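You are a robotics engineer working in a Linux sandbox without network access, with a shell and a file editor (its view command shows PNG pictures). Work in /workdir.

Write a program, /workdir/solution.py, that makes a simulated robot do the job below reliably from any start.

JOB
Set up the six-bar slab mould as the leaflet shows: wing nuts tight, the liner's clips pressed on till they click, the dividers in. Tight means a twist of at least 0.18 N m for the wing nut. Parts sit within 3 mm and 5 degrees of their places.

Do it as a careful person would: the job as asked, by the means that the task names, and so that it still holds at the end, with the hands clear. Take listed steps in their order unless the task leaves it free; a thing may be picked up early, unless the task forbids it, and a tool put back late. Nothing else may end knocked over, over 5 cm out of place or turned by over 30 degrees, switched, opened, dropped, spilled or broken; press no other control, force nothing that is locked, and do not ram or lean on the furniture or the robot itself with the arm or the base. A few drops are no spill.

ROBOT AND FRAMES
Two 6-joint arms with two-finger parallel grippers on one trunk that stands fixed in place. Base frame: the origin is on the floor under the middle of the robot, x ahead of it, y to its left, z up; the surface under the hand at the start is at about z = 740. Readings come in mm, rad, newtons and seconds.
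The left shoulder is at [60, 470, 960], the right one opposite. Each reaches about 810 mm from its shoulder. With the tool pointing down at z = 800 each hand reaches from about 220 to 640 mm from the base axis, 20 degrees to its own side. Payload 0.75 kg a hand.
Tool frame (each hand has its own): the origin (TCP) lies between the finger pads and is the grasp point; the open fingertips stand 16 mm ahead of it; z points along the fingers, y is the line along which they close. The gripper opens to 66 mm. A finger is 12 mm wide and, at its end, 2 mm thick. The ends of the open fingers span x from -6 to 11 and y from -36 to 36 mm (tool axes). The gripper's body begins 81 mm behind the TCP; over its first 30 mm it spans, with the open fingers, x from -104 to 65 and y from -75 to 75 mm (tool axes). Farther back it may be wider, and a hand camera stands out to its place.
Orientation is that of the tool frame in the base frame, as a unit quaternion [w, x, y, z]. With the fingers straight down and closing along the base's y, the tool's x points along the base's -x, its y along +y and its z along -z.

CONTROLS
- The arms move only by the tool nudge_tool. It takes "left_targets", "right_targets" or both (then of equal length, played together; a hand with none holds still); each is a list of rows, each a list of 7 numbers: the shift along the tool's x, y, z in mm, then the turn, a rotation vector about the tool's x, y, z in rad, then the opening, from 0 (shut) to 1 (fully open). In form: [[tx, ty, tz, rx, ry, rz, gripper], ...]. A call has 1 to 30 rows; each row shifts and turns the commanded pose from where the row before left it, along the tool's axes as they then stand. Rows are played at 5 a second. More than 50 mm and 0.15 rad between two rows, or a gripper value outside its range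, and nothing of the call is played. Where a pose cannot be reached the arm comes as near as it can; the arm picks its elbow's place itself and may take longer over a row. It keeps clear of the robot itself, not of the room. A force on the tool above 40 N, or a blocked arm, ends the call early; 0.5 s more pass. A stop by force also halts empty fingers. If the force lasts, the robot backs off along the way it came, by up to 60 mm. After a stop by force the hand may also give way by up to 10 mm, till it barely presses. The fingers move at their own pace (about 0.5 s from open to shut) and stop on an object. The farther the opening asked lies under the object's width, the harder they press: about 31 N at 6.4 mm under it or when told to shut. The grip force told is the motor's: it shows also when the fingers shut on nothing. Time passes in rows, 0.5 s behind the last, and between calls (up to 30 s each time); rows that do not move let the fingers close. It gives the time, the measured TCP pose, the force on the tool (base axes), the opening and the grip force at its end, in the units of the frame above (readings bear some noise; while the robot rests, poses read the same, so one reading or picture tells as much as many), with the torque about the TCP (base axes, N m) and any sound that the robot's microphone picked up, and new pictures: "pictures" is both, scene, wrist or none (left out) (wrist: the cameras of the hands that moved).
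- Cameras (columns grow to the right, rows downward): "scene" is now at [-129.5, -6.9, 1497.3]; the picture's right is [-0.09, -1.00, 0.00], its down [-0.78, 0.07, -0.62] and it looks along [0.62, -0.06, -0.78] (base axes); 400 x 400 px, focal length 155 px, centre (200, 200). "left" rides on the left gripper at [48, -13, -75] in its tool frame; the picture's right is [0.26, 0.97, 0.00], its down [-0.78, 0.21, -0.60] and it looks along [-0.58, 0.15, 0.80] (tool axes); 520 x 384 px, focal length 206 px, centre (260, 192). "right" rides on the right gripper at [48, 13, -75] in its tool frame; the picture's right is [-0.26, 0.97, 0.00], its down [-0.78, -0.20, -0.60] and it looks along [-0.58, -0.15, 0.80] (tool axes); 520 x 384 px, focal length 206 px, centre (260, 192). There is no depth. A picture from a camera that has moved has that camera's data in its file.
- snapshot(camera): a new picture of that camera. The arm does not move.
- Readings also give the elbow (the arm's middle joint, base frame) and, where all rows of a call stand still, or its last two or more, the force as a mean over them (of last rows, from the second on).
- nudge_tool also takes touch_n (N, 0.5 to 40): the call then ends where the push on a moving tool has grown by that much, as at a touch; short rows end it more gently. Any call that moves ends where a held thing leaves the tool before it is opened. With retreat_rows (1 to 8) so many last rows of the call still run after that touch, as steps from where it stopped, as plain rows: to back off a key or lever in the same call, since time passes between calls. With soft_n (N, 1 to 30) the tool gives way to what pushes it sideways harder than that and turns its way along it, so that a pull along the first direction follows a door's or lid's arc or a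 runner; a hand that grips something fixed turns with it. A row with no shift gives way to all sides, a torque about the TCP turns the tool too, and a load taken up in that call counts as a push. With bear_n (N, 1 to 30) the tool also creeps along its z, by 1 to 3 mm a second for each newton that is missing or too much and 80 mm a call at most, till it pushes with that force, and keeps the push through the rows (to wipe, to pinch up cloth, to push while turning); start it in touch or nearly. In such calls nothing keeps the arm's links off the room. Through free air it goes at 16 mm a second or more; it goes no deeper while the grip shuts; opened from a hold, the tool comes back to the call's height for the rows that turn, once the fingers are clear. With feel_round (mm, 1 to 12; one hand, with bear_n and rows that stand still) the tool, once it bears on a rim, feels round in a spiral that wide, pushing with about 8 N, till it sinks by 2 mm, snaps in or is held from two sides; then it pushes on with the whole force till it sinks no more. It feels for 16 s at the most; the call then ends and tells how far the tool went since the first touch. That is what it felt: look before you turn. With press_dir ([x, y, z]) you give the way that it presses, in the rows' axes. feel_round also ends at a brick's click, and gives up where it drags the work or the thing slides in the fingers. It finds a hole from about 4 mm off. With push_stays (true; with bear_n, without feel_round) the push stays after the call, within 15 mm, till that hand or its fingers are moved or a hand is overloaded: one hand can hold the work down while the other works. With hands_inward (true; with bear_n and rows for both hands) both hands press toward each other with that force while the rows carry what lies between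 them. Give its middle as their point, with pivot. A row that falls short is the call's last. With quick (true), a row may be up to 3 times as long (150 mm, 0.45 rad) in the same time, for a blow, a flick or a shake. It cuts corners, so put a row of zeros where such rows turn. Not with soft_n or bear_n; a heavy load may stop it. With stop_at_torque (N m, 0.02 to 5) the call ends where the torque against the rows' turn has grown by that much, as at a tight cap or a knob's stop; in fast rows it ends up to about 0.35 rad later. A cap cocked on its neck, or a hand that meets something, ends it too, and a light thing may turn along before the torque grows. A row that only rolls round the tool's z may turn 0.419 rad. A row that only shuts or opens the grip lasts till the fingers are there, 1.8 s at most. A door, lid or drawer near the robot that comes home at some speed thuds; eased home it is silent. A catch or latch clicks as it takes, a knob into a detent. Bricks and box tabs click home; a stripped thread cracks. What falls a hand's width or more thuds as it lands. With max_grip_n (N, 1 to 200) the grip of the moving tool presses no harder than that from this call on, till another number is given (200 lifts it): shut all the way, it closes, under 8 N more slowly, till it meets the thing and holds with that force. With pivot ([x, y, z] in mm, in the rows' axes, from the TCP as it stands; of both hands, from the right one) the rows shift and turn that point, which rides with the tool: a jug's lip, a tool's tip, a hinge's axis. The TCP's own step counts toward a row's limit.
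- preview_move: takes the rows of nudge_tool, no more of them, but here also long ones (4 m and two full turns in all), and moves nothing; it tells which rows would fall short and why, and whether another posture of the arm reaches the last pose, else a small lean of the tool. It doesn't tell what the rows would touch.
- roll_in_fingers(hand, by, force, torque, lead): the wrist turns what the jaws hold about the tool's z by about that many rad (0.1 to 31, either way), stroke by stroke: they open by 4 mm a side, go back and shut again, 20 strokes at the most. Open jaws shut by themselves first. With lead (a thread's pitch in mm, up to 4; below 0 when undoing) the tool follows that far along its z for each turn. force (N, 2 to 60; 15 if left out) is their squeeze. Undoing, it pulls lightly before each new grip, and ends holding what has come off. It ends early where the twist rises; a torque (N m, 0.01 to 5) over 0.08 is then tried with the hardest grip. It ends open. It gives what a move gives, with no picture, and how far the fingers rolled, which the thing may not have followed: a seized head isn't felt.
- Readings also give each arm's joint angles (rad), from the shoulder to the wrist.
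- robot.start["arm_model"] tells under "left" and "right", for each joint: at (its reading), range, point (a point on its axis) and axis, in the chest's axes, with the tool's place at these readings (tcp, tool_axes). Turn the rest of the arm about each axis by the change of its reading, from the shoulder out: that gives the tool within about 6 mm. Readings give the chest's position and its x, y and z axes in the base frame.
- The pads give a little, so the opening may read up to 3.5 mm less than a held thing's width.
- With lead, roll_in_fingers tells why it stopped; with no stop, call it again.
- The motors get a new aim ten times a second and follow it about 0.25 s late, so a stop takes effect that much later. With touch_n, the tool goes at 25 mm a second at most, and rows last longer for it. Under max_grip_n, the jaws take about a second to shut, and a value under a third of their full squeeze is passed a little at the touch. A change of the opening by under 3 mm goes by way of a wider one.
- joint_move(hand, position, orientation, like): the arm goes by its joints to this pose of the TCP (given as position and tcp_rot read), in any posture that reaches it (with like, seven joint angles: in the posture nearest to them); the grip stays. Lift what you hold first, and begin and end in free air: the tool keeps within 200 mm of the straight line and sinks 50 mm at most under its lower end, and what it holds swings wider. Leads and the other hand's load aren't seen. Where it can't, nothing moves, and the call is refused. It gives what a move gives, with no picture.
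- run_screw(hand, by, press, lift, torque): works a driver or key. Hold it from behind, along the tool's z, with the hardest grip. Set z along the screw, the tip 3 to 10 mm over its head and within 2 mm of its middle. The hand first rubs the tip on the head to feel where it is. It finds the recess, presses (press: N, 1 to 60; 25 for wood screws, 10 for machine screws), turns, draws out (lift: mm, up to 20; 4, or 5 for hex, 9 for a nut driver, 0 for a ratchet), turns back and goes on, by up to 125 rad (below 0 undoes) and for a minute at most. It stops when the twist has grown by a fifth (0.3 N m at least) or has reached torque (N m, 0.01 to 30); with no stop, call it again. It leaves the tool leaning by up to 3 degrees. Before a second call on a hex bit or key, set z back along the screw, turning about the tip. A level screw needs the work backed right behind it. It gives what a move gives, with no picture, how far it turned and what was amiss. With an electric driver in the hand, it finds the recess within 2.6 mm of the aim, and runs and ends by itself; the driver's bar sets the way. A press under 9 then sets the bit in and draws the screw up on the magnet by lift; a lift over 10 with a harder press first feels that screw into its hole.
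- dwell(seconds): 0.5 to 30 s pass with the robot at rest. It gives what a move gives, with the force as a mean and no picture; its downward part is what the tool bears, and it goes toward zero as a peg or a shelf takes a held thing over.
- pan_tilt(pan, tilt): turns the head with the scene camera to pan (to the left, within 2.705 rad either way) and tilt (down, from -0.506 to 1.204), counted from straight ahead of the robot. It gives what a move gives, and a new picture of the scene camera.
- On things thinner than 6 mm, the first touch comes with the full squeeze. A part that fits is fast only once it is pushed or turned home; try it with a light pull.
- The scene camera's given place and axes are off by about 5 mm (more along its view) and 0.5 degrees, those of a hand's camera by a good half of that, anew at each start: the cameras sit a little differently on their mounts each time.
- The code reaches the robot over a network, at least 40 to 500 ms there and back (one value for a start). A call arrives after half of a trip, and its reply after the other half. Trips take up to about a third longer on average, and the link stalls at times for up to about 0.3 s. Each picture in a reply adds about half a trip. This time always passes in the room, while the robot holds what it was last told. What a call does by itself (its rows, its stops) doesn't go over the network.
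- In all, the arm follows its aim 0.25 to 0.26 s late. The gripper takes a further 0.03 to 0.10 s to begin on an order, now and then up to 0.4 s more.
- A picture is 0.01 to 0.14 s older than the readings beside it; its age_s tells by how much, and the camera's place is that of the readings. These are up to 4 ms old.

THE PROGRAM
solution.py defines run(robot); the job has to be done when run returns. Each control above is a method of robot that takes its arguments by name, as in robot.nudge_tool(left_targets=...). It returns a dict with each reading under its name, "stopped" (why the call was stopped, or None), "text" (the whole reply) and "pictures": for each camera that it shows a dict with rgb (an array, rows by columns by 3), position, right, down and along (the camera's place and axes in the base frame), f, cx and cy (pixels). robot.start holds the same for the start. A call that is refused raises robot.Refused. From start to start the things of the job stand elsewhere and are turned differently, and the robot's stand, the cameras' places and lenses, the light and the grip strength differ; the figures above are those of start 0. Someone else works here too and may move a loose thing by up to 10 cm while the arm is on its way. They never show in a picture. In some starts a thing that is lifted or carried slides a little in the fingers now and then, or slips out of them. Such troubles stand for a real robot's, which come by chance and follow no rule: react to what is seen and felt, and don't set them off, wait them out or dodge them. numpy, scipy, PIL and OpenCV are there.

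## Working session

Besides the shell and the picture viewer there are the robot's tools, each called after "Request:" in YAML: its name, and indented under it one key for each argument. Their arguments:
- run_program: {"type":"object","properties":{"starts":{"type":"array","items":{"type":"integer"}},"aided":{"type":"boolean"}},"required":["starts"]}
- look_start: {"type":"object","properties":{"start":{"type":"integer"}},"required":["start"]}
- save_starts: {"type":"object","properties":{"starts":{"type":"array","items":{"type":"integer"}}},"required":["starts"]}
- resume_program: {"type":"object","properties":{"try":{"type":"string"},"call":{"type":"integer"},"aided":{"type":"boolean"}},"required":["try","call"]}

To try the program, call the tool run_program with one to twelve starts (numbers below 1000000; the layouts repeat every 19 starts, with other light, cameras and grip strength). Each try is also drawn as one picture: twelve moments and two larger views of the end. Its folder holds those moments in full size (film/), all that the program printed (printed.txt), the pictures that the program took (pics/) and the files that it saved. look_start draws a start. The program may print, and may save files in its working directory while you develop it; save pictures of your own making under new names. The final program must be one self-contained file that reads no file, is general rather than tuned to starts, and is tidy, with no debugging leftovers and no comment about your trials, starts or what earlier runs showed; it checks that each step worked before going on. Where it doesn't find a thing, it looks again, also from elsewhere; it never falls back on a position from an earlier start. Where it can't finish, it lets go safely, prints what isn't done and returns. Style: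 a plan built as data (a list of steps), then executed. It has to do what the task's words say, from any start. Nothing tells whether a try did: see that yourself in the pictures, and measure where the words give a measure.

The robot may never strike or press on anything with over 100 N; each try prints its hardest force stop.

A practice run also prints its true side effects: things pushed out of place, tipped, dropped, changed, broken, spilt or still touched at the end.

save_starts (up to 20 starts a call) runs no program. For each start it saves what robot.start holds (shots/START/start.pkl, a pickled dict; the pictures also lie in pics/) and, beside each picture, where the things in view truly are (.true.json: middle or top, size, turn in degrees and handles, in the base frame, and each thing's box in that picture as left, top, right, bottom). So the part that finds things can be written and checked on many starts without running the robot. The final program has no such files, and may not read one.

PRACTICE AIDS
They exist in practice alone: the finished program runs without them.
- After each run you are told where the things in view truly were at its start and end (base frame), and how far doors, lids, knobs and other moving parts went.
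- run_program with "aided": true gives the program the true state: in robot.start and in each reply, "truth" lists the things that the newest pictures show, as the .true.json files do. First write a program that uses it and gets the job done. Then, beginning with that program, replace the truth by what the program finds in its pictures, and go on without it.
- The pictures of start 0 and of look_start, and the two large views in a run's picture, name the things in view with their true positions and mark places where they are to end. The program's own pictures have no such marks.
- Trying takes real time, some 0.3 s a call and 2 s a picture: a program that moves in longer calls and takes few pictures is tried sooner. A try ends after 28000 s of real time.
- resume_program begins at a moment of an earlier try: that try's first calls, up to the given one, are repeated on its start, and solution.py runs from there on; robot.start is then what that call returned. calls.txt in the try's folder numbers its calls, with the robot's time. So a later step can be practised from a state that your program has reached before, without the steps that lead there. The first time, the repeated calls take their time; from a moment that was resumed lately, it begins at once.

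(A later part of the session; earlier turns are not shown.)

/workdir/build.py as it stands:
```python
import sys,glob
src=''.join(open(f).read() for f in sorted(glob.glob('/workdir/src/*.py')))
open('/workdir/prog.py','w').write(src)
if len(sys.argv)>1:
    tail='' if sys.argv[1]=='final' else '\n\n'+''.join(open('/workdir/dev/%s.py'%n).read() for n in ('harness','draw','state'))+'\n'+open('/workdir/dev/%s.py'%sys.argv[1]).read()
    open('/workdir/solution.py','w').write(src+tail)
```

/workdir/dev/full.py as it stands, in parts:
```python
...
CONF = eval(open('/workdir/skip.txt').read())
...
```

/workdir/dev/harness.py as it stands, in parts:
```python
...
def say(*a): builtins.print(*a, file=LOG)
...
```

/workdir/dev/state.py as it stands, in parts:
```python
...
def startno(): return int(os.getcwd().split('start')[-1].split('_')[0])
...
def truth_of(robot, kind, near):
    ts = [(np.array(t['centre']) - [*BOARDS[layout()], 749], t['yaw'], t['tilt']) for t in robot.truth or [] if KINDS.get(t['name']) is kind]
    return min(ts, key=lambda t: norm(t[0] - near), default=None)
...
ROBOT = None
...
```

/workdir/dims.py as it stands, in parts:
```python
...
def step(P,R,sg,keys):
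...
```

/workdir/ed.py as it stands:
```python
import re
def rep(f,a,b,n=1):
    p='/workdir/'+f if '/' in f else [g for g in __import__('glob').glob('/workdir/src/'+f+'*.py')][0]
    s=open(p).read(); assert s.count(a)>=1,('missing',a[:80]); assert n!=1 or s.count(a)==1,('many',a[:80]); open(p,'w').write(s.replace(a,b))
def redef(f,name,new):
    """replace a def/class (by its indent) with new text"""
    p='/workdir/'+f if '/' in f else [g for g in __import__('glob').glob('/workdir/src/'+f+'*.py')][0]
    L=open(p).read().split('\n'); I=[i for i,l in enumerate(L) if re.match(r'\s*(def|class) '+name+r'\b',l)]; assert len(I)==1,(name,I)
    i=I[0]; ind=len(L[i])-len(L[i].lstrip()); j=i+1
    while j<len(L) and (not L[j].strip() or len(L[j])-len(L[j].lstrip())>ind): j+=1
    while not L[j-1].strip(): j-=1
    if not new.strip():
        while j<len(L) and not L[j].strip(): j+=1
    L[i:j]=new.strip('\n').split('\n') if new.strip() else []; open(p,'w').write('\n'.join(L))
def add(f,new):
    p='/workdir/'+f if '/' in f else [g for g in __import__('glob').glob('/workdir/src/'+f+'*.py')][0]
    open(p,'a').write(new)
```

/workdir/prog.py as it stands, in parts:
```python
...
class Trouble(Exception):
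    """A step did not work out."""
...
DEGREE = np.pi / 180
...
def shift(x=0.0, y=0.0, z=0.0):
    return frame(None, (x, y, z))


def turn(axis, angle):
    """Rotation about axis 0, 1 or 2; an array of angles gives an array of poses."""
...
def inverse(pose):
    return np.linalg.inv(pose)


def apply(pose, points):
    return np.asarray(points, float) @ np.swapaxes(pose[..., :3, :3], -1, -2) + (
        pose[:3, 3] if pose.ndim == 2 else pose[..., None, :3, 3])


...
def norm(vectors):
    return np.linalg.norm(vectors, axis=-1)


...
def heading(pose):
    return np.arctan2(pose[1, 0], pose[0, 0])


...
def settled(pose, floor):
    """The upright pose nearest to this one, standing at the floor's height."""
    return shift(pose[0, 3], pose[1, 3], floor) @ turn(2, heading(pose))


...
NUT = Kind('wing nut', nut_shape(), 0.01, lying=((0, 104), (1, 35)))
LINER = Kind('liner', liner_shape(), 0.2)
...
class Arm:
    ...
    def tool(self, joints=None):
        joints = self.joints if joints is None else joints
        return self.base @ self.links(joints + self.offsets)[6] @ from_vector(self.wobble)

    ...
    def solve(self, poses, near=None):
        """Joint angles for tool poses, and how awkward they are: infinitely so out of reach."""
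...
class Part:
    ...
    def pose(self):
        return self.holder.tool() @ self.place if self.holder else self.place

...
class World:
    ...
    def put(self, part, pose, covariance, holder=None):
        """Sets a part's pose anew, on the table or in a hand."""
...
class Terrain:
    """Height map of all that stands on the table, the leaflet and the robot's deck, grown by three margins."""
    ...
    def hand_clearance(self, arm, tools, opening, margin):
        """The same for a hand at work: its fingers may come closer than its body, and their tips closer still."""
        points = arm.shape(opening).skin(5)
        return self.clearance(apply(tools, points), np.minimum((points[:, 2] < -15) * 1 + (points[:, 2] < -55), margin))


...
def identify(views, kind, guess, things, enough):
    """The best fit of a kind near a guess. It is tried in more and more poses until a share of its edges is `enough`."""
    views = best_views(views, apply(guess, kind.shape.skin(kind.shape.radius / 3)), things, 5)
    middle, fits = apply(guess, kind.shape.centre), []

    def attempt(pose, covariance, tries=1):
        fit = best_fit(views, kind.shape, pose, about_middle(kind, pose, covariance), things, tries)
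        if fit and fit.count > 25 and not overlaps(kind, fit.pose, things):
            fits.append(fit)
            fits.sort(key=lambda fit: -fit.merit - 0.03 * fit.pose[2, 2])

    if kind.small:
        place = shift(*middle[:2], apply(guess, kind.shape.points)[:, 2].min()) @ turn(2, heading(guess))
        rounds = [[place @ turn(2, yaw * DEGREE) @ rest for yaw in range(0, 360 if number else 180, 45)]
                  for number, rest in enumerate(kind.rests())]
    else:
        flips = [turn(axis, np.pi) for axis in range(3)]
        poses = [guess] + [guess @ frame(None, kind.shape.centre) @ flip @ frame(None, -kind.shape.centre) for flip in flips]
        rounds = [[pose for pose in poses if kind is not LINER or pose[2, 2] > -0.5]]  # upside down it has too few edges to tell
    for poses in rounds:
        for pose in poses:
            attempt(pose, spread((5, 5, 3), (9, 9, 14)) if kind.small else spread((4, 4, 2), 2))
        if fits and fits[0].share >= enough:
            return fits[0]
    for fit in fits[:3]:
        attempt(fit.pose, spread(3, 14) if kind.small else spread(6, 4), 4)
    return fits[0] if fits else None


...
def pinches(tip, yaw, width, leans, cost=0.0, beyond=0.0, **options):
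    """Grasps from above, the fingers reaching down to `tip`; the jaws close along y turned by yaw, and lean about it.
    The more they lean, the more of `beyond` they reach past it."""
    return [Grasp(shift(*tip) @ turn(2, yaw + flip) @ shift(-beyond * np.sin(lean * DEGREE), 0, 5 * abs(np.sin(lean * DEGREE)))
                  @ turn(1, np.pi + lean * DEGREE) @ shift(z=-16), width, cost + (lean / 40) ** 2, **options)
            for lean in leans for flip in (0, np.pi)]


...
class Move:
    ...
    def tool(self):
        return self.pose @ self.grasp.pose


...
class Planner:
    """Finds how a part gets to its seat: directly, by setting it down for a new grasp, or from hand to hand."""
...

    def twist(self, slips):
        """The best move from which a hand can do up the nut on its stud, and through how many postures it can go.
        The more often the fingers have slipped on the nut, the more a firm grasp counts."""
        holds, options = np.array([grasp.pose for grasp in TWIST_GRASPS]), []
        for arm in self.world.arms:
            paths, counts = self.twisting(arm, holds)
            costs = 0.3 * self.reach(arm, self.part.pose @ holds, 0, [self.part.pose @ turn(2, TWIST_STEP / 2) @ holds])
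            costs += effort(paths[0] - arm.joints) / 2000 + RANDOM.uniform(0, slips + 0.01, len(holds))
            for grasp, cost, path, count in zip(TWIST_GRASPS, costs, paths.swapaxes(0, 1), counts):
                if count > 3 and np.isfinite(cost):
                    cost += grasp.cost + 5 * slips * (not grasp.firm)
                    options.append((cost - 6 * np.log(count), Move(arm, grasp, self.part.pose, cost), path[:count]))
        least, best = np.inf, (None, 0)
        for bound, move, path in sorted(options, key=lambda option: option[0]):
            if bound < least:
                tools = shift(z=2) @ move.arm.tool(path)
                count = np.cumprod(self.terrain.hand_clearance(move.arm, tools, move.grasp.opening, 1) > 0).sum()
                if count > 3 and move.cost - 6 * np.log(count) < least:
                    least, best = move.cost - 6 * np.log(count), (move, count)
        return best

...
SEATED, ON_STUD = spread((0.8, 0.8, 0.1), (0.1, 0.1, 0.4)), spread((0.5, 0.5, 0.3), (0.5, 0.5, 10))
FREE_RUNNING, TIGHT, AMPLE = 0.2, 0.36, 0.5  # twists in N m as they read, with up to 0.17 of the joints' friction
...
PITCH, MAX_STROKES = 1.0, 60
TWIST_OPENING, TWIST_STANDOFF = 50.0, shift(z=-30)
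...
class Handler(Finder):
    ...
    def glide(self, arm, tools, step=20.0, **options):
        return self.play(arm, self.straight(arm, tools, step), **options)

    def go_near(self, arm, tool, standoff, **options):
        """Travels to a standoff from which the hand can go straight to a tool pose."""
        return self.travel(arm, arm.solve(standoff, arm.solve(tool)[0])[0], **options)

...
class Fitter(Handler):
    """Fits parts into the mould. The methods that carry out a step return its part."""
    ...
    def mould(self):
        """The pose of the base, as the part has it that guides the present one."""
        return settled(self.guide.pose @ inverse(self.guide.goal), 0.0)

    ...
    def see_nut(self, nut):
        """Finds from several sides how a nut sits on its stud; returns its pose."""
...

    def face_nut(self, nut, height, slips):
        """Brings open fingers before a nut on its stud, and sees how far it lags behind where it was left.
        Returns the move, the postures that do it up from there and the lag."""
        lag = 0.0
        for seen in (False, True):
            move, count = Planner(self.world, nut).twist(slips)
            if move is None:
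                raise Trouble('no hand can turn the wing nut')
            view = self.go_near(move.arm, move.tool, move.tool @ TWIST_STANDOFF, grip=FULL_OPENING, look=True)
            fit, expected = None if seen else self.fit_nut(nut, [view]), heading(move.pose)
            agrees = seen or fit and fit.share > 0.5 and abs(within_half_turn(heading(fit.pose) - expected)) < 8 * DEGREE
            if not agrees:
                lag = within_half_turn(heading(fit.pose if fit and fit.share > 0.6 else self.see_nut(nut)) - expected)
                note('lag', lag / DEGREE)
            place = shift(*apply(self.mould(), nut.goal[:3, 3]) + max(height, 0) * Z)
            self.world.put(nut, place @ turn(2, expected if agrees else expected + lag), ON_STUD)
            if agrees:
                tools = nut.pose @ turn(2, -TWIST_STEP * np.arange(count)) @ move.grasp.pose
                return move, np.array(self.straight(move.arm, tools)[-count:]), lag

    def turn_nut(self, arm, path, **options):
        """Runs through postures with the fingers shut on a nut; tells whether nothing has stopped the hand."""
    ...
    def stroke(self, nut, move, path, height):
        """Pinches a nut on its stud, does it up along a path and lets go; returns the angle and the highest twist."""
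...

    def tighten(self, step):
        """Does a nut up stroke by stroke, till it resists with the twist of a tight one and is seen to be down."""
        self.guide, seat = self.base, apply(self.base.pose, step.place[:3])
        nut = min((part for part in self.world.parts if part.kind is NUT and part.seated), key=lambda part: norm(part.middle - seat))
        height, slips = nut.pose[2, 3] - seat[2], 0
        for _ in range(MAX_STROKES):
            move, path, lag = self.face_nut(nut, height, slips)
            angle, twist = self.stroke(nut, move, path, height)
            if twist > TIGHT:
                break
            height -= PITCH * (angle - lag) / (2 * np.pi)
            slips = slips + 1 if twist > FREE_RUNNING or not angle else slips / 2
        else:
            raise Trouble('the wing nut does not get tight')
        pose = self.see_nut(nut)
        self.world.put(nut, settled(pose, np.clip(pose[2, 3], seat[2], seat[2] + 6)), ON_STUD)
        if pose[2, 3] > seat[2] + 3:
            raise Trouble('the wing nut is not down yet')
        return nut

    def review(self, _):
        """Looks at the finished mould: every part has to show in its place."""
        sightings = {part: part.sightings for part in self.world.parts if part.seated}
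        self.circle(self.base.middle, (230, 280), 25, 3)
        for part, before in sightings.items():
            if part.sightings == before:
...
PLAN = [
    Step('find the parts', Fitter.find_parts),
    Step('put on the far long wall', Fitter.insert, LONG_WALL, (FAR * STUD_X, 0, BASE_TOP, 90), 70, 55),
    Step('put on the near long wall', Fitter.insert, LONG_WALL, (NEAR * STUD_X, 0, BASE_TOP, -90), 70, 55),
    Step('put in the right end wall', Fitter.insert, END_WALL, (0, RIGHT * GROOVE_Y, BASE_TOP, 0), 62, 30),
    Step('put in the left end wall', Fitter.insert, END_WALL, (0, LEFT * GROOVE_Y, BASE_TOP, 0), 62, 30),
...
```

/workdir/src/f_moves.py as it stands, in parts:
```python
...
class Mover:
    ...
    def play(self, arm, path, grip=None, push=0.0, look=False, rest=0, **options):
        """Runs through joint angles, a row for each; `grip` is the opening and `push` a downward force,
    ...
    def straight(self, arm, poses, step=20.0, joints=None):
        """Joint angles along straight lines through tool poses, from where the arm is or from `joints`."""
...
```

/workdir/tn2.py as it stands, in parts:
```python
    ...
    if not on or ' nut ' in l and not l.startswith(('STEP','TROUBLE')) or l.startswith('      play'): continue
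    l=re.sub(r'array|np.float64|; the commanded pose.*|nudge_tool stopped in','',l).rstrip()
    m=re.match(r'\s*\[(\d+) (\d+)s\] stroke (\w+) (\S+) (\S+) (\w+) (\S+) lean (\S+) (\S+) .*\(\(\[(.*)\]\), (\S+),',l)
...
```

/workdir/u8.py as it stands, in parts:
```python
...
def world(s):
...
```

View /workdir/v/m.png

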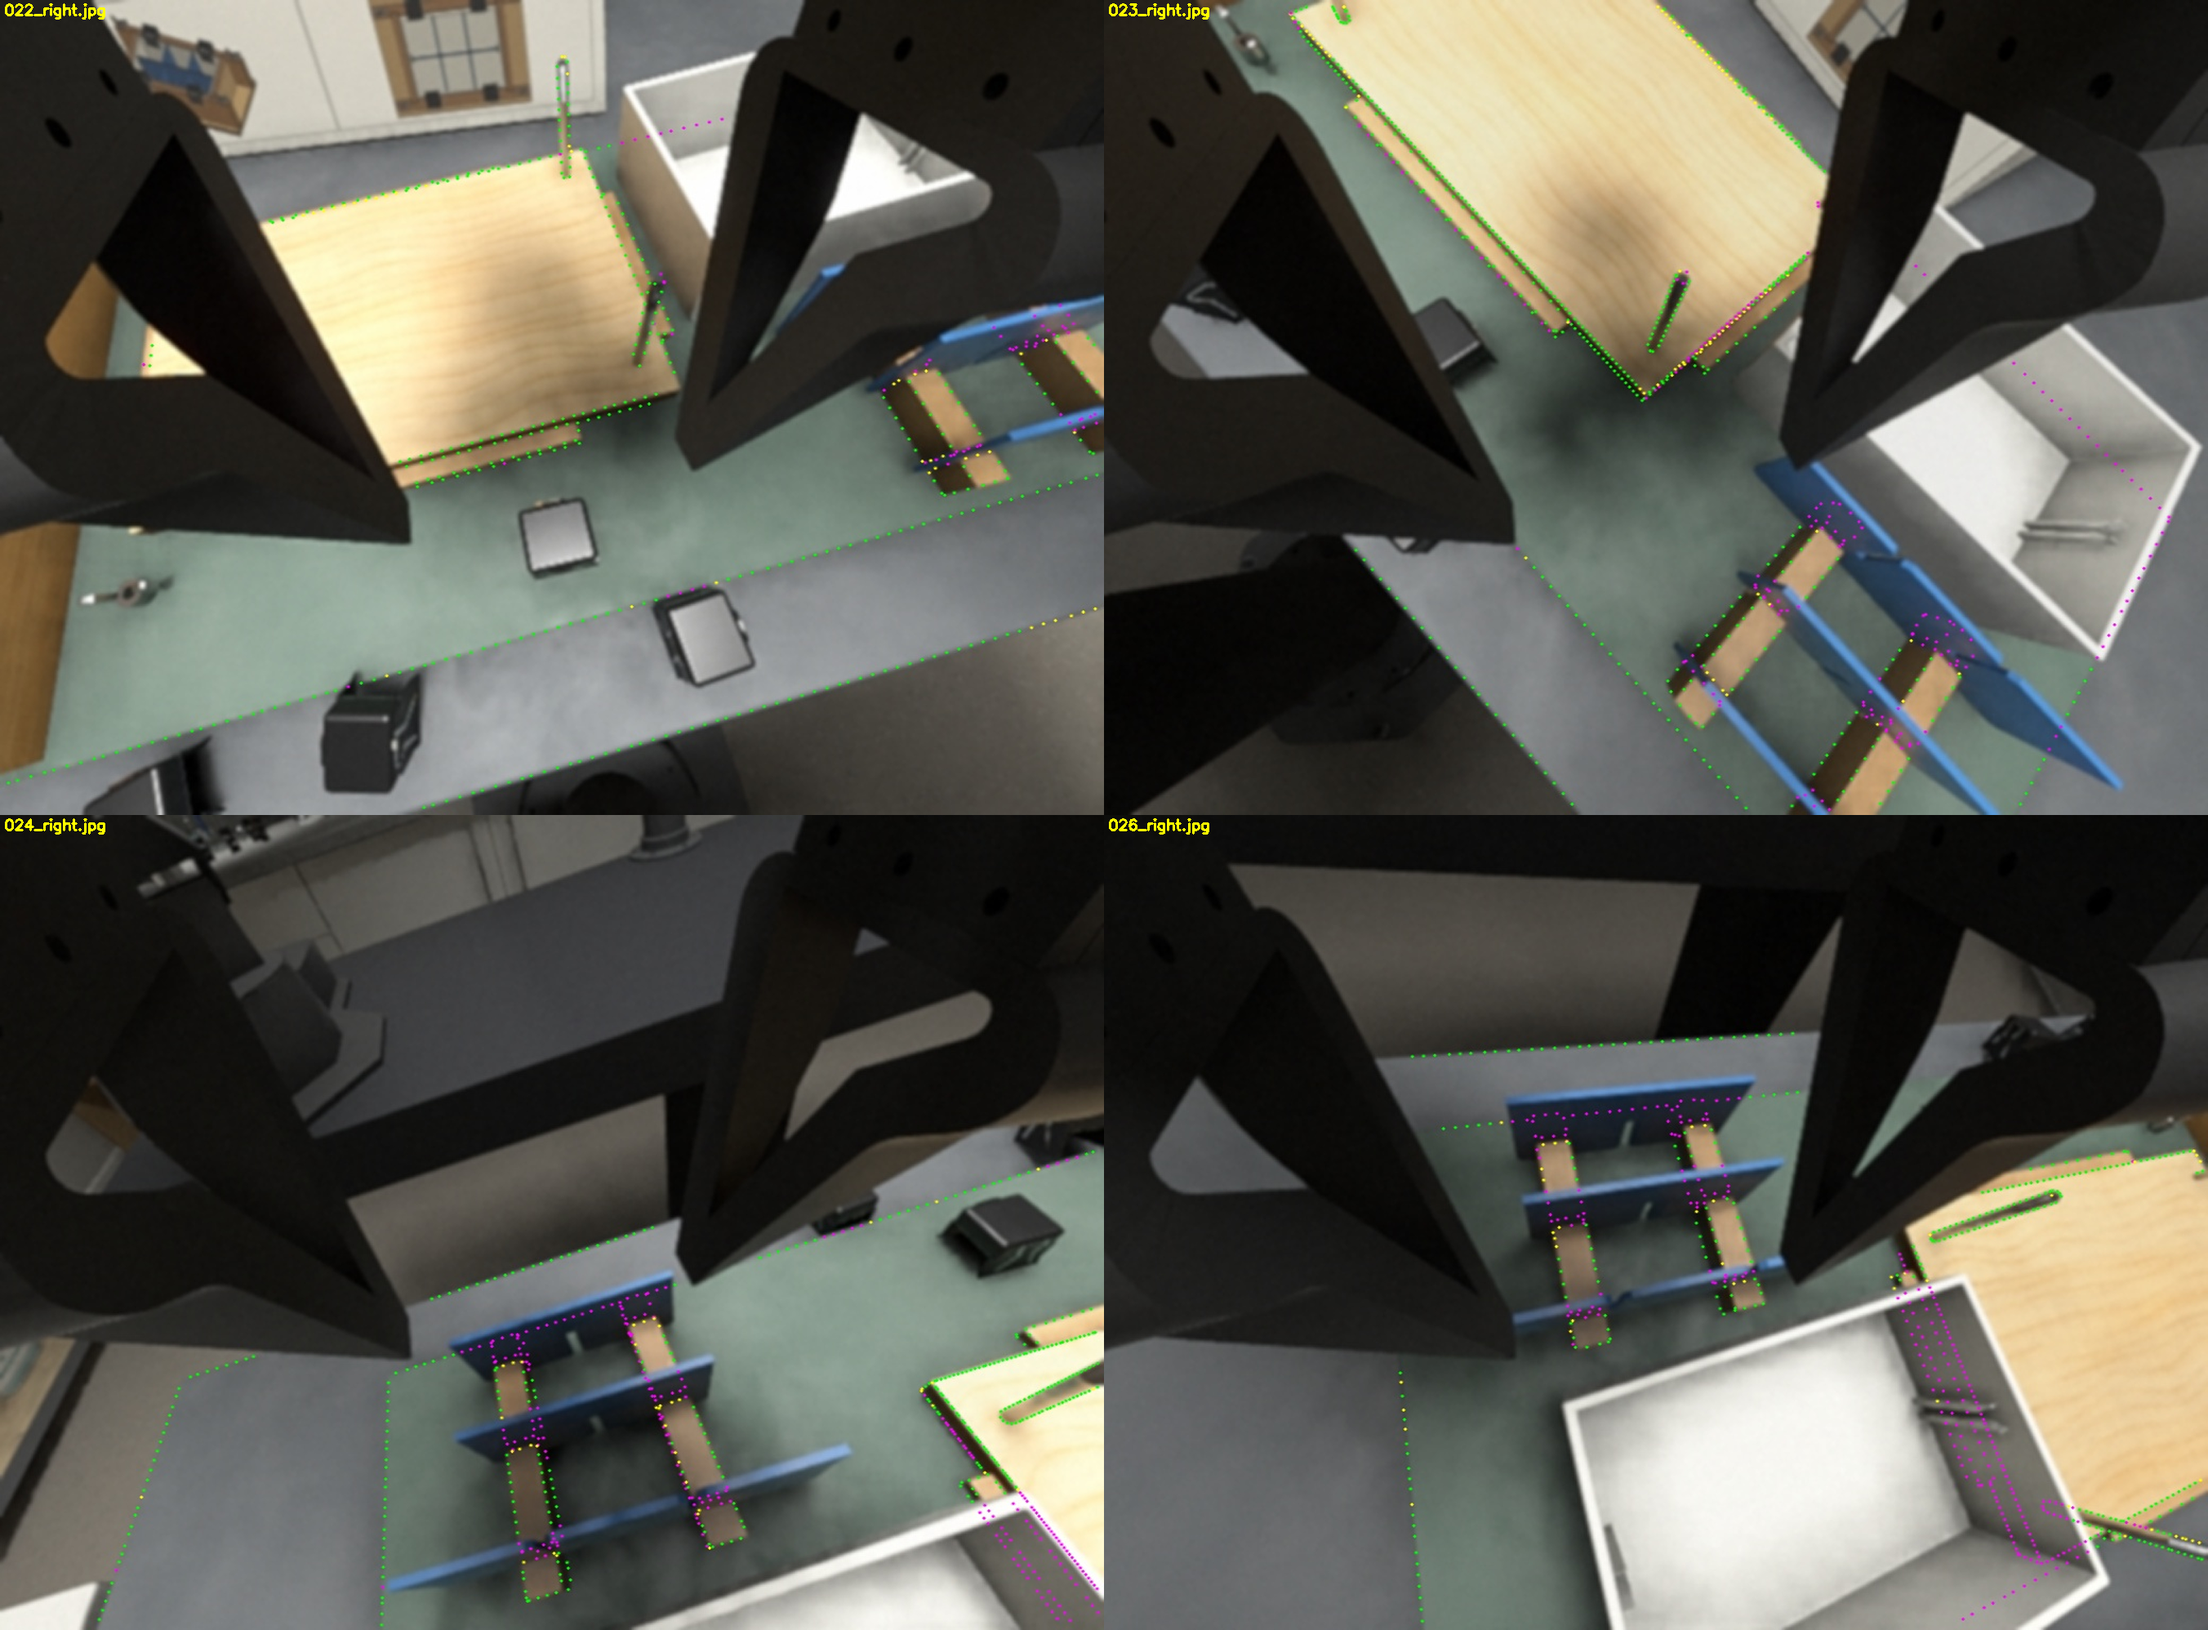

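```bash
cd /workdir; python3 - <<'EOF'
from ed import *
rep('g_', """        rounds = [[pose for pose in poses if kind is not LINER or pose[2, 2] > -0.5]]  # upside down it has too few edges to tell""",
"""        rounds = [[pose for pose in poses if kind.material == 'wood' or pose[2, 2] > -0.6]]  # the others never stand on their heads""")
EOF
sed -n '/STEP put on the far long/,/STEP put in the left end/p' runs/052_start60/log.txt | sed 's/np.float64//g; s/array//g' | grep -v '^      play' | cut -c1-140
```

```text
STEP put on the far long wall [29 70s cpu 28 mem 414]
  [33 104s] took long wall [0. 0.] left w 18 17.5 True lean 0.4 [ 0.5 -0.4 -0.8]
  [40 119s] took long wall [30. -0.] right w 62 61.4 True lean 61.3 [0.5 0.5 0.5]
  [43 121s] approach right early 55.0 lean 90.0 cost 4.4
  [46 137s] watcher 2
  [48 138s] align [-0. 0.3 -2.1] [0.7 0.3 2.3] 0
  [51 141s] depth [[-0.1 -0.4 62.1] [-0.2 -0.4 61.5]] 0
  [54 143s] depth [[-0.4 -0.9 55.5] [-0.7 -0.9 53. ]] 0
  [55 144s] down [[-0. -0.2 52.6] [-0.2 -0.2 51.2]]
  [60 148s] left at [[-0.6 -1.3 -0.5] [-0.1 -1.3 0.2]] 0 (([113.,  -1.,  45.]), -90.0, 180)
STEP put on the near long wall [60 148s cpu 40 mem 414]
  [64 158s] took long wall [86. -1.] left w 62 61.4 True lean 15.1 [-0.5 -0.3 1. ]
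  [71 179s] took long wall [0. 0.] right w 18 17.5 True lean 29.9 [-0.9 0.7 -1.4]
  [74 181s] approach right early 0.0 lean 30.0 cost 0.1
  [77 194s] watcher 2
  [83 198s] align [-0.1 -0.6 -0.9] [0.3 0.6 1. ] 0
  [86 201s] depth [[ 1.7 -0.3 62.8] [ 0.8 -0.3 63.7]] 0
  [89 203s] depth [[ 0. -0.8 47.4] [ 0.6 -0.8 48.4]] 0
  [90 206s] down [[ 0.6 -0.3 -0.5] [ 0.2 -0.3 0. ]]
  [95 210s] jump left long wall 39.2 149 78.4 195 [ 1.27 -0.11 4.97 0.03 -0.02 0.01]
  [95 210s] left at [[-2.7 0.1 2.5] [-0.1 0.1 -0. ]] 0 (([-35.,   0.,  45.]), 90.0, 180)
  [102 226s] left at [[-0.4 0.5 0.2] [-0.8 0.5 -0. ]] 0 (([-35.,   0.,  45.]), 90.0, 180)
STEP put in the right end wall [102 226s cpu 59 mem 414]
  [106 239s] took end wall [1. 1.] left w 12 11.5 True lean 1.2 [-1.3 0.3 -0.5]
  [118 272s] took end wall [ 0. -0.] right w 12 11.5 True lean 30.2 [-0.1 0.8 0.4]
  [119 274s] held not seen end wall
  [119 274s] approach right early 0.0 lean 29.8 cost 0.1
  [121 282s] watcher 2
  [127 288s] align [ 0.6 0. -0.2] [0.6 0.4 0.2] 0
  [130 290s] depth [[ 3.1 0.9 61.6] [ 3.1 0.5 60.8]] 0
  [133 297s] depth [[ 1.2 0.9 61.4] [ 1.2 1.1 61.1]] 0
  [135 299s] align [-0.1 -0.7 -0.9] [0.1 0.8 1. ] 0
  [138 302s] depth [[ 2.6 -0.1 61.4] [ 2.6 0.2 60.7]] 0
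  [141 309s] depth [[ 3.2 -0.8 61.8] [ 3.2 -0.3 61.5]] 0
  [143 312s] align [-0.2 -0.7 -0.7] [0.2 0.9 0.7] 0
  [146 315s] depth [[ 1.3 0.5 61.2] [ 1.3 0. 61.6]] 0
  [149 322s] depth [[ 2.1 -0.4 61.1] [ 2.1 -0.2 61. ]] 0
  [155 329s] align [ 0.7 -0.3 -0.3] [0.7 0.5 0.3] 0
  [158 332s] depth [[ 1.2 1.8 61.2] [ 1.2 0.8 60.8]] 0
  [161 339s] depth [[ 0.6 -2.6 59.8] [ 0.6 -1.5 60.5]] 0
  [163 341s] align [ 0.9 -0.5 2.7] [0.9 0.6 2.8] 0
  [166 344s] depth [[ 2. 1.9 61.3] [ 2. 1.5 61.4]] 0
  [169 352s] depth [[ 1.3 -1.7 60.7] [ 1.3 -1.2 60.6]] 0
TROUBLE put in the right end wall: the end wall does not go in
STEP put in the right end wall [170 354s cpu 101 mem 414]
  [170 354s] approach right early 0.0 lean 34.9 cost 0.1
  [172 358s] watcher 2
  [174 359s] align [-0.7 0.9 -1.8] [0.7 1. 1.8] 0
  [177 362s] depth [[ 1.1 0.9 60.4] [ 1.1 0.7 61.3]] 0
  [180 369s] depth [[-1.5 -3. 54. ] [-1.4 -2.3 59.2]] 0
  [186 376s] align [ 0.2 -0.2 0.6] [0.2 0.3 0.8] 0
  [189 379s] depth [[ 1. -0.4 60.5] [ 1. -0.4 60.8]] 0
  [192 386s] depth [[ 1.5 2.1 61.3] [ 1.5 1.9 61.5]] 0
  [194 389s] align [-0.4 -0.7 -1.1] [0.4 0.9 1.2] 0
  [197 392s] depth [[ 1.3 -1. 60.9] [ 1.3 -1.2 60.9]] 0
  [200 399s] depth [[ 2.1 0.6 61.2] [ 2.1 1. 60.8]] 0
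  [202 401s] align [-0.4 -0.6 0.5] [0.5 0.7 0.7] 0
  [205 404s] depth [[ 1.9 1.6 60.9] [ 1.9 1.3 60.5]] 0
  [208 411s] depth [[ 1.5 0.8 60.9] [ 1.5 1.1 60.4]] 0
  [210 414s] align [ 1. -0.4 1.9] [1. 0.5 2. ] 0
  [213 417s] depth [[ 1.9 1.5 61. ] [ 1.9 1.7 60.6]] 0
  [216 424s] depth [[ 0.8 -1.2 57.9] [ 0.8 -1.3 60.6]] 0
TROUBLE put in the right end wall: the end wall does not go in
  [226 450s] found end wall 94.0 [-104.1 72.1 30.3] 0.4
STEP put in the right end wall [226 450s cpu 130 mem 414]
  [230 462s] took end wall [1. 1.] right w 12 11.5 True lean 29.5 [-0.3 1.5 -0.1]
  [231 463s] approach right early 0.0 lean 30.3 cost 0.1
  [233 474s] watcher 2
  [237 477s] align [-0.9 0.1 -0.1] [0.9 0.2 0.2] 0
  [240 479s] depth [[ 0.3 0.1 54.4] [ 0.3 0.2 54.9]] 0
  [243 482s] depth [[ 0.7 0.1 38.6] [ 0.7 0.3 39. ]] 0
  [244 484s] down [[ 1.2 0.5 -0.4] [ 1.2 0.7 -0.1]]
  [249 488s] left at [[ 1. 0.2 -0.5] [ 1. -1.6 -1.4]] 0 (([  41., -100.,   45.]), 180.0, 0)
STEP put in the left end wall [249 488s cpu 137 mem 414]
```

```bash
cd /workdir; cat > p7.py <<'EOF'
from ed import *
redef('i_', 'tighten', '''    def tighten(self, step):
        """Does a nut up stroke by stroke till it is down and tight. That shows in the twist, or, where only its hub
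        can be reached, in that the nut stays behind again and again while the hardest pinch slips round it."""
        self.guide, seat = self.base, apply(self.base.pose, step.place[:3])
        nut = min((part for part in self.world.parts if part.kind is NUT and part.seated), key=lambda part: norm(part.middle - seat))
        height, angle, twist, doubts, stalls = nut.pose[2, 3] - seat[2], 0.0, 0.0, 0, 0
        for _ in range(MAX_STROKES):
            move, path, lag = self.face_nut(nut, height, doubts)
            height -= PITCH * (angle - lag) / (2 * np.pi)
            if angle:
                stalls = stalls + 1 if lag > 0.7 * angle else 0
            if stalls > 3:
                break
            angle, twist = self.stroke(nut, move, path, height)
            if twist > TIGHT:
                break
            doubts = doubts + 1 if twist > FREE_RUNNING or stalls or not angle else doubts / 2
        else:
            raise Trouble('the wing nut does not get tight')
        pose = self.see_nut(nut)
        self.world.put(nut, settled(pose, np.clip(pose[2, 3], seat[2], seat[2] + 6)), ON_STUD)
        if pose[2, 3] > seat[2] + 3:
            raise Trouble('the wing nut is not down yet')
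        return nut
''')
rep('i_', "def face_nut(self, nut, height, slips):", "def face_nut(self, nut, height, doubts):")
rep('i_', "Planner(self.world, nut).twist(slips)", "Planner(self.world, nut).twist(doubts)")
rep('h_', "def twist(self, slips):", "def twist(self, doubts):")
rep('h_', "The more often the fingers have slipped on the nut, the more a firm grasp counts.", "The more of the last strokes were in doubt, the more a firm grasp counts, and the more the choice varies.")
rep('h_', "RANDOM.uniform(0, slips + 0.01, len(holds))", "RANDOM.uniform(0, min(doubts, 2) + 0.01, len(holds))")
rep('h_', "cost += grasp.cost + 5 * slips * (not grasp.firm)", "cost += grasp.cost + 5 * doubts * (not grasp.firm)")
EOF
python3 p7.py; grep -n 'def truth_of' -A10 dev/*.py; cat > dev/exp.py <<'EOF'
def experiment(f, nut):
    arm = f.world.arms[0]
    def yaw(): return truth_of(ROBOT, NUT, nut.middle)
    def tools(g, angles): return nut.pose @ turn(2, np.array(angles) * DEGREE) @ g.pose
    def ok(g, angles):
        j = arm.solve(tools(g, angles[:1])[0])[0]
        for t in tools(g, angles):
            k, c = arm.solve(t, j)
            if c > 3 or np.abs(k - j).max() > 0.5 or Terrain(f.world, [nut]).hand_clearance(arm, shift(z=2) @ t, g.opening, 1) < 0: return False
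            j = k
        return True
    def grab(gs, angles):
        pose = f.see_nut(nut); f.world.put(nut, shift(*apply(f.mould(), nut.goal[:3, 3])) @ turn(2, heading(pose)), ON_STUD); keep = nut.pose
        g = next(g for g in gs if ok(g, angles))
        f.go_near(arm, keep @ g.pose, keep @ g.pose @ TWIST_STANDOFF, grip=66, look=True); f.world.put(nut, keep, ON_STUD)
        say('EXP truth', yaw(), 'model', heading(keep) / DEGREE, 'lean', np.degrees(np.arccos(-(keep @ g.pose)[2, 2])))
        way = f.straight(arm, [nut.pose @ g.pose], 10); f.play(arm, way + [None] * 3, grip=[50] * (len(way) + 1) + [0, 0])
        say('EXP grip', arm.opening, f.reply['left_grip_force'])
        return g
    def go(g, angles, **k):
        f.turn_nut(arm, f.straight(arm, tools(g, angles)), **k)
        say('EXP at', angles[-1], 'hand', heading(arm.tool() @ inverse(g.pose)) / DEGREE, 'tz', arm.twist * 100, arm.opening)
    def off(a):
        f.turn_nut(arm, [arm.joints, None], grip=[0, 50]); f.glide(arm, [arm.tool() @ TWIST_STANDOFF], grip=50); nut.place = nut.place @ turn(2, a * DEGREE)
    tips = pinches((0, 0, 2.0), np.pi / 2, 35, (0, 10, -10), 0, 9.5)
    g = grab(tips, list(range(0, 101, 10)) + list(range(90, -21, -10)))
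    go(g, list(range(10, 101, 10)), rest=2); soft = 100
    for a in range(90, -21, -5):
        go(g, [a], rest=2)
        if arm.twist < 0.15: soft = a
        if arm.twist > 0.55: break
    go(g, list(range(a + 5, soft + 11, 5)) or [soft + 10], rest=2); off(soft + 10)
    hub = pinches((0, 0, 1.5), 25 * DEGREE, 12.6, (46, -46, 42, -42, 36, -36, 30, -30, 0), 0, 6.5)
    for _ in range(4):
        g = grab(hub, list(range(0, -51, -5))); go(g, list(range(-5, -51, -5))); off(-10)
    f.see_nut(nut); say('EXP truth', yaw())
_tighten = Fitter.tighten
def tighten2(f, step):
    nut = _tighten(f, step)
    if CONF.get(startno(), {}).get('exp'):
        try: experiment(f, nut)
        except Exception: say(traceback.format_exc())
    return nut
for s_ in PLAN:
    if s_.action is _tighten: s_.action = tighten2
EOF
cat dev/full.py dev/exp.py > dev/fullexp.py; python3 build.py fullexp; python3 - <<'EOF'
near=tuple(i for i in range(22) if i not in (0,2,5,6)); FL=tuple(i for i in range(22) if i not in (0,1,9,10)); FR=tuple(i for i in range(22) if i not in (0,1,11,12))
c={None:dict(cap=700,give=1,skip=FL),86:dict(cap=700,give=1,skip=FR)}
for s in (59,62,63,65): c[s]=dict(cap=700,give=2,skip=near,exp=1)
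open('/workdir/skip.txt','w').write(repr(c))
EOF
```

```text
dev/state.py:25:def truth_of(robot, kind, near):
dev/state.py-26-    ts = [(np.array(t['centre']) - [*BOARDS[layout()], 749], t['yaw'], t['tilt']) for t in robot.truth or [] if KINDS.get(t['name']) is kind]
dev/state.py-27-    return min(ts, key=lambda t: norm(t[0] - near), default=None)
dev/state.py-28-def add_truth(world):
dev/state.py-29-    for t in pickle.load(open('/workdir/truth.pkl', 'rb'))[layout()]:
dev/state.py-30-        k = KINDS.get(t['name'])
dev/state.py-31-        if k and k is not BASE:
dev/state.py-32-            T = frame(None, t['c']) @ turn(2, t['yaw'] * DEGREE) @ frame(None, -k.shape.centre)
dev/state.py-33-            if k is LONG_WALL and t['tilt'] > 80: T = frame(None, t['c']) @ turn(2, t['yaw'] * DEGREE) @ turn(0, np.pi / 2) @ shift(z=-31)
dev/state.py-34-            world.add(k, T, spread((1.5, 1.5, 1), (1 + t['tilt'] % 90 * .7,) * 2 + (2,)))
dev/state.py-35-ROBOT = None
```

Request:
run_program:
  starts: [59,62,63,65,76,86]
  aided: true

```text
start 59: the program ran to its end; ended at 527 s after 188 calls; force stops 0; side effects: none; picture: runs/053_start59/film.png
truly, at the start (base frame, mm): long wall middle [482.0, 215.0, 780.0], turned 0.0 degrees; end wall middle [552.0, 330.0, 780.0], turned 0.0 degrees; long wall middle [539.0, 500.0, 771.0], turned 165.0 degrees; end wall middle [552.0, 390.0, 780.0], turned 0.0 degrees; small liner middle [578.0, -376.0, 780.0], turned 119.0 degrees; long divider middle [447.0, -280.0, 780.0], turned -90.0 degrees; short divider middle [402.0, -280.0, 780.0], turned -90.0 degrees; short divider middle [357.0, -280.0, 780.0], turned -90.0 degrees; wing nut middle [356.0, 63.0, 758.0], turned 91.0 degrees; wing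 nut middle [304.0, 227.0, 749.0], turned -3.0 degrees; wing nut middle [631.0, 265.0, 758.0], turned 90.0 degrees; wing nut middle [357.0, 487.0, 749.0], turned -127.0 degrees; liner clip middle [352.0, 367.0, 763.0], turned 148.0 degrees; liner clip middle [303.0, -133.0, 754.0], turned -62.0 degrees; liner clip middle [596.0, -177.0, 763.0], turned -36.0 degrees; liner clip middle [295.0, -221.0, 754.0], turned 85.0 degrees
truly, at the end (base frame, mm): long wall middle [447.0, 20.0, 794.0], turned -90.0 degrees; end wall middle [552.0, 330.0, 780.0], turned 0.0 degrees; long wall middle [539.0, 500.0, 771.0], turned 165.0 degrees; end wall middle [552.0, 390.0, 780.0], turned 0.0 degrees; small liner middle [578.0, -376.0, 780.0], turned 119.0 degrees; long divider middle [447.0, -280.0, 780.0], turned -90.0 degrees; short divider middle [402.0, -280.0, 780.0], turned -90.0 degrees; short divider middle [357.0, -280.0, 780.0], turned -90.0 degrees; wing nut middle [356.0, 63.0, 758.0], turned 91.0 degrees; wing nut middle [447.0, 149.0, 835.0], turned -164.0 degrees; liner clip middle [352.0, 367.0, 763.0], turned 148.0 degrees; liner clip middle [303.0, -133.0, 754.0], turned -62.0 degrees; liner clip middle [596.0, -177.0, 763.0], turned -36.0 degrees; liner clip middle [295.0, -221.0, 754.0], turned 85.0 degrees
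The mould is set up. t=527 troubles=1

start 62: the program ran to its end; ended at 227 s after 95 calls; force stops 0; side effects: sm base tipped; sm nut0 is still touched; picture: runs/053_start62/film.png
truly, at the start (base frame, mm): long wall middle [482.0, 215.0, 780.0], turned 0.0 degrees; end wall middle [552.0, 330.0, 780.0], turned 0.0 degrees; long wall middle [482.0, 270.0, 780.0], turned 0.0 degrees; end wall middle [552.0, 390.0, 780.0], turned 0.0 degrees; small liner middle [629.0, -352.0, 780.0], turned 17.0 degrees; long divider middle [447.0, -280.0, 780.0], turned -90.0 degrees; short divider middle [402.0, -280.0, 780.0], turned -90.0 degrees; short divider middle [357.0, -280.0, 780.0], turned -90.0 degrees; wing nut middle [478.0, 444.0, 758.0], turned 150.0 degrees; wing nut middle [602.0, 427.0, 758.0], turned -101.0 degrees; wing nut middle [544.0, 530.0, 749.0], turned -2.0 degrees; wing nut middle [356.0, 322.0, 758.0], turned -135.0 degrees; liner clip middle [306.0, 394.0, 754.0], turned 110.0 degrees; liner clip middle [388.0, 159.0, 763.0], turned -21.0 degrees; liner clip middle [417.0, 317.0, 763.0], turned 53.0 degrees; liner clip middle [307.0, -89.0, 754.0], turned 66.0 degrees
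truly, at the end (base frame, mm): long wall middle [398.0, 390.0, 990.0], turned -40.0 degrees; end wall middle [549.0, 354.0, 755.0], turned -5.0 degrees; long wall middle [479.0, 294.0, 773.0], turned 5.0 degrees; end wall middle [552.0, 423.0, 766.0], turned -4.0 degrees; small liner middle [628.0, -351.0, 780.0], turned 17.0 degrees; long divider middle [446.0, -279.0, 780.0], turned -90.0 degrees; short divider middle [401.0, -279.0, 780.0], turned -90.0 degrees; short divider middle [356.0, -279.0, 780.0], turned -90.0 degrees; wing nut middle [379.0, 436.0, 1117.0], turned -91.0 degrees; wing nut middle [544.0, 530.0, 749.0], turned -2.0 degrees; liner clip middle [306.0, 394.0, 754.0], turned 110.0 degrees; liner clip middle [386.0, 160.0, 763.0], turned -21.0 degrees; liner clip middle [414.0, 336.0, 763.0], turned 55.0 degrees; liner clip middle [307.0, -89.0, 754.0], turned 66.0 degrees; mould base middle [411.0, 458.0, 966.0], turned -40.0 degrees
gave up tighten the near left wing nut
The mould is set up. t=227 troubles=2

start 63: the program ran to its end; ended at 500 s after 182 calls; force stops 0; side effects: none; picture: runs/053_start63/film.png
truly, at the start (base frame, mm): long wall middle [492.0, 278.0, 780.0], turned -2.0 degrees; end wall middle [552.0, 330.0, 780.0], turned 0.0 degrees; long wall middle [503.0, 494.0, 771.0], turned 2.0 degrees; end wall middle [552.0, 390.0, 780.0], turned 0.0 degrees; small liner middle [626.0, -320.0, 780.0], turned 106.0 degrees; long divider middle [447.0, -280.0, 780.0], turned -90.0 degrees; short divider middle [402.0, -280.0, 780.0], turned -90.0 degrees; short divider middle [357.0, -280.0, 780.0], turned -90.0 degrees; wing nut middle [470.0, 429.0, 758.0], turned -38.0 degrees; wing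 nut middle [315.0, 462.0, 749.0], turned 36.0 degrees; wing nut middle [320.0, 319.0, 751.0], turned -168.0 degrees; wing nut middle [402.0, 376.0, 758.0], turned -150.0 degrees; liner clip middle [545.0, 219.0, 763.0], turned -178.0 degrees; liner clip middle [305.0, 102.0, 754.0], turned -67.0 degrees; liner clip middle [490.0, -248.0, 763.0], turned 109.0 degrees; liner clip middle [330.0, -140.0, 759.0], turned 75.0 degrees
truly, at the end (base frame, mm): long wall middle [448.0, 20.0, 794.0], turned -90.0 degrees; end wall middle [552.0, 330.0, 780.0], turned 0.0 degrees; long wall middle [503.0, 494.0, 771.0], turned 2.0 degrees; end wall middle [552.0, 390.0, 780.0], turned 0.0 degrees; small liner middle [626.0, -320.0, 780.0], turned 106.0 degrees; long divider middle [447.0, -280.0, 780.0], turned -90.0 degrees; short divider middle [402.0, -280.0, 780.0], turned -90.0 degrees; short divider middle [357.0, -280.0, 780.0], turned -90.0 degrees; wing nut middle [470.0, 429.0, 758.0], turned -38.0 degrees; wing nut middle [315.0, 462.0, 749.0], turned 36.0 degrees; wing nut middle [447.0, 149.0, 835.0], turned 9.0 degrees; liner clip middle [545.0, 219.0, 763.0], turned -178.0 degrees; liner clip middle [305.0, 102.0, 754.0], turned -67.0 degrees; liner clip middle [490.0, -248.0, 763.0], turned 109.0 degrees; liner clip middle [330.0, -140.0, 759.0], turned 76.0 degrees
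The mould is set up. t=500 troubles=0

start 65: the program ran to its end; ended at 498 s after 186 calls; force stops 0; side effects: none; picture: runs/053_start65/film.png
truly, at the start (base frame, mm): long wall middle [482.0, 215.0, 780.0], turned 0.0 degrees; end wall middle [552.0, 330.0, 780.0], turned 0.0 degrees; long wall middle [482.0, 270.0, 780.0], turned 0.0 degrees; end wall middle [552.0, 390.0, 780.0], turned 0.0 degrees; small liner middle [590.0, -333.0, 780.0], turned 0.0 degrees; long divider middle [447.0, -280.0, 780.0], turned -90.0 degrees; short divider middle [402.0, -280.0, 780.0], turned -90.0 degrees; short divider middle [357.0, -280.0, 780.0], turned -90.0 degrees; wing nut middle [609.0, 459.0, 749.0], turned -135.0 degrees; liner clip middle [340.0, 153.0, 763.0], turned 56.0 degrees; liner clip middle [317.0, -98.0, 759.0], turned 149.0 degrees; liner clip middle [416.0, -159.0, 763.0], turned 80.0 degrees; liner clip middle [356.0, 92.0, 763.0], turned -77.0 degrees; slab mould board middle [482.0, 20.0, 755.0], turned -90.0 degrees; mould base middle [522.0, 20.0, 791.0], turned -90.0 degrees; leaflet middle [761.0, 17.0, 873.0], turned -92.0 degrees
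truly, at the end (base frame, mm): long wall middle [448.0, 20.0, 794.0], turned -90.0 degrees; end wall middle [552.0, 330.0, 780.0], turned 0.0 degrees; long wall middle [482.0, 270.0, 780.0], turned 0.0 degrees; end wall middle [552.0, 390.0, 780.0], turned 0.0 degrees; small liner middle [590.0, -333.0, 780.0], turned 0.0 degrees; long divider middle [447.0, -280.0, 780.0], turned -90.0 degrees; short divider middle [402.0, -280.0, 780.0], turned -90.0 degrees; short divider middle [357.0, -280.0, 780.0], turned -90.0 degrees; wing nut middle [448.0, 148.0, 835.0], turned -158.0 degrees; liner clip middle [340.0, 153.0, 763.0], turned 56.0 degrees; liner clip middle [317.0, -98.0, 759.0], turned 149.0 degrees; liner clip middle [416.0, -159.0, 763.0], turned 80.0 degrees; liner clip middle [356.0, 92.0, 763.0], turned -77.0 degrees
The mould is set up. t=498 troubles=0

start 76: the program ran to its end; ended at 783 s after 345 calls; force stops 0; side effects: none; picture: runs/053_start76/film.png
truly, at the start (base frame, mm): long wall middle [482.0, 115.0, 780.0], turned 0.0 degrees; end wall middle [552.0, 230.0, 780.0], turned 0.0 degrees; long wall middle [602.0, 361.0, 771.0], turned 172.0 degrees; end wall middle [552.0, 290.0, 780.0], turned 0.0 degrees; small liner middle [584.0, -451.0, 780.0], turned -159.0 degrees; long divider middle [447.0, -380.0, 780.0], turned -90.0 degrees; short divider middle [402.0, -380.0, 780.0], turned -90.0 degrees; short divider middle [357.0, -380.0, 780.0], turned -90.0 degrees; wing nut middle [295.0, 357.0, 749.0], turned 29.0 degrees; wing nut middle [692.0, 262.0, 749.0], turned -133.0 degrees; wing nut middle [399.0, 381.0, 749.0], turned -94.0 degrees; wing nut middle [292.0, 166.0, 749.0], turned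 -96.0 degrees; liner clip middle [335.0, 257.0, 763.0], turned -167.0 degrees; liner clip middle [312.0, 72.0, 759.0], turned 20.0 degrees; liner clip middle [339.0, -275.0, 759.0], turned 85.0 degrees; liner clip middle [346.0, -212.0, 763.0], turned 142.0 degrees
truly, at the end (base frame, mm): long wall middle [598.0, -80.0, 794.0], turned 90.0 degrees; end wall middle [553.0, 230.0, 780.0], turned 0.0 degrees; long wall middle [602.0, 361.0, 771.0], turned 172.0 degrees; end wall middle [553.0, 290.0, 780.0], turned 0.0 degrees; small liner middle [585.0, -451.0, 780.0], turned -159.0 degrees; long divider middle [448.0, -380.0, 780.0], turned -90.0 degrees; short divider middle [403.0, -380.0, 780.0], turned -90.0 degrees; short divider middle [358.0, -380.0, 780.0], turned -90.0 degrees; wing nut middle [597.0, 48.0, 835.0], turned 53.0 degrees; liner clip middle [336.0, 257.0, 763.0], turned -168.0 degrees; liner clip middle [312.0, 72.0, 759.0], turned 19.0 degrees; liner clip middle [340.0, -276.0, 759.0], turned 85.0 degrees; liner clip middle [347.0, -212.0, 763.0], turned 142.0 degrees
The mould is set up. t=783 troubles=0

start 86: the program ran to its end; ended at 776 s after 332 calls; force stops 0; side effects: none; picture: runs/053_start86/film.png
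truly, at the start (base frame, mm): long wall middle [532.0, 215.0, 780.0], turned 0.0 degrees; end wall middle [602.0, 330.0, 780.0], turned 0.0 degrees; long wall middle [532.0, 270.0, 780.0], turned 0.0 degrees; end wall middle [602.0, 390.0, 780.0], turned 0.0 degrees; small liner middle [597.0, -315.0, 780.0], turned -105.0 degrees; long divider middle [497.0, -280.0, 780.0], turned -90.0 degrees; short divider middle [452.0, -280.0, 780.0], turned -90.0 degrees; short divider middle [407.0, -280.0, 780.0], turned -90.0 degrees; wing nut middle [639.0, 486.0, 749.0], turned -70.0 degrees; wing nut middle [428.0, 469.0, 746.0], turned -176.0 degrees; liner clip middle [399.0, -83.0, 763.0], turned -38.0 degrees; liner clip middle [356.0, -147.0, 754.0], turned -96.0 degrees; liner clip middle [415.0, -163.0, 763.0], turned 92.0 degrees; liner clip middle [355.0, -284.0, 754.0], turned 107.0 degrees; slab mould board middle [532.0, 20.0, 755.0], turned -90.0 degrees; mould base middle [572.0, 20.0, 791.0], turned -90.0 degrees
truly, at the end (base frame, mm): long wall middle [647.0, 20.0, 795.0], turned -90.0 degrees; end wall middle [602.0, 330.0, 780.0], turned 0.0 degrees; long wall middle [532.0, 270.0, 780.0], turned 0.0 degrees; end wall middle [602.0, 390.0, 780.0], turned 0.0 degrees; small liner middle [597.0, -315.0, 780.0], turned -105.0 degrees; long divider middle [497.0, -280.0, 780.0], turned -90.0 degrees; short divider middle [452.0, -280.0, 780.0], turned -90.0 degrees; short divider middle [407.0, -280.0, 780.0], turned -90.0 degrees; wing nut middle [649.0, -107.0, 835.0], turned 14.0 degrees; liner clip middle [399.0, -83.0, 763.0], turned -38.0 degrees; liner clip middle [356.0, -147.0, 754.0], turned -96.0 degrees; liner clip middle [415.0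, -163.0, 763.0], turned 92.0 degrees; liner clip middle [355.0, -284.0, 754.0], turned 107.0 degrees
The mould is set up. t=775 troubles=0
```

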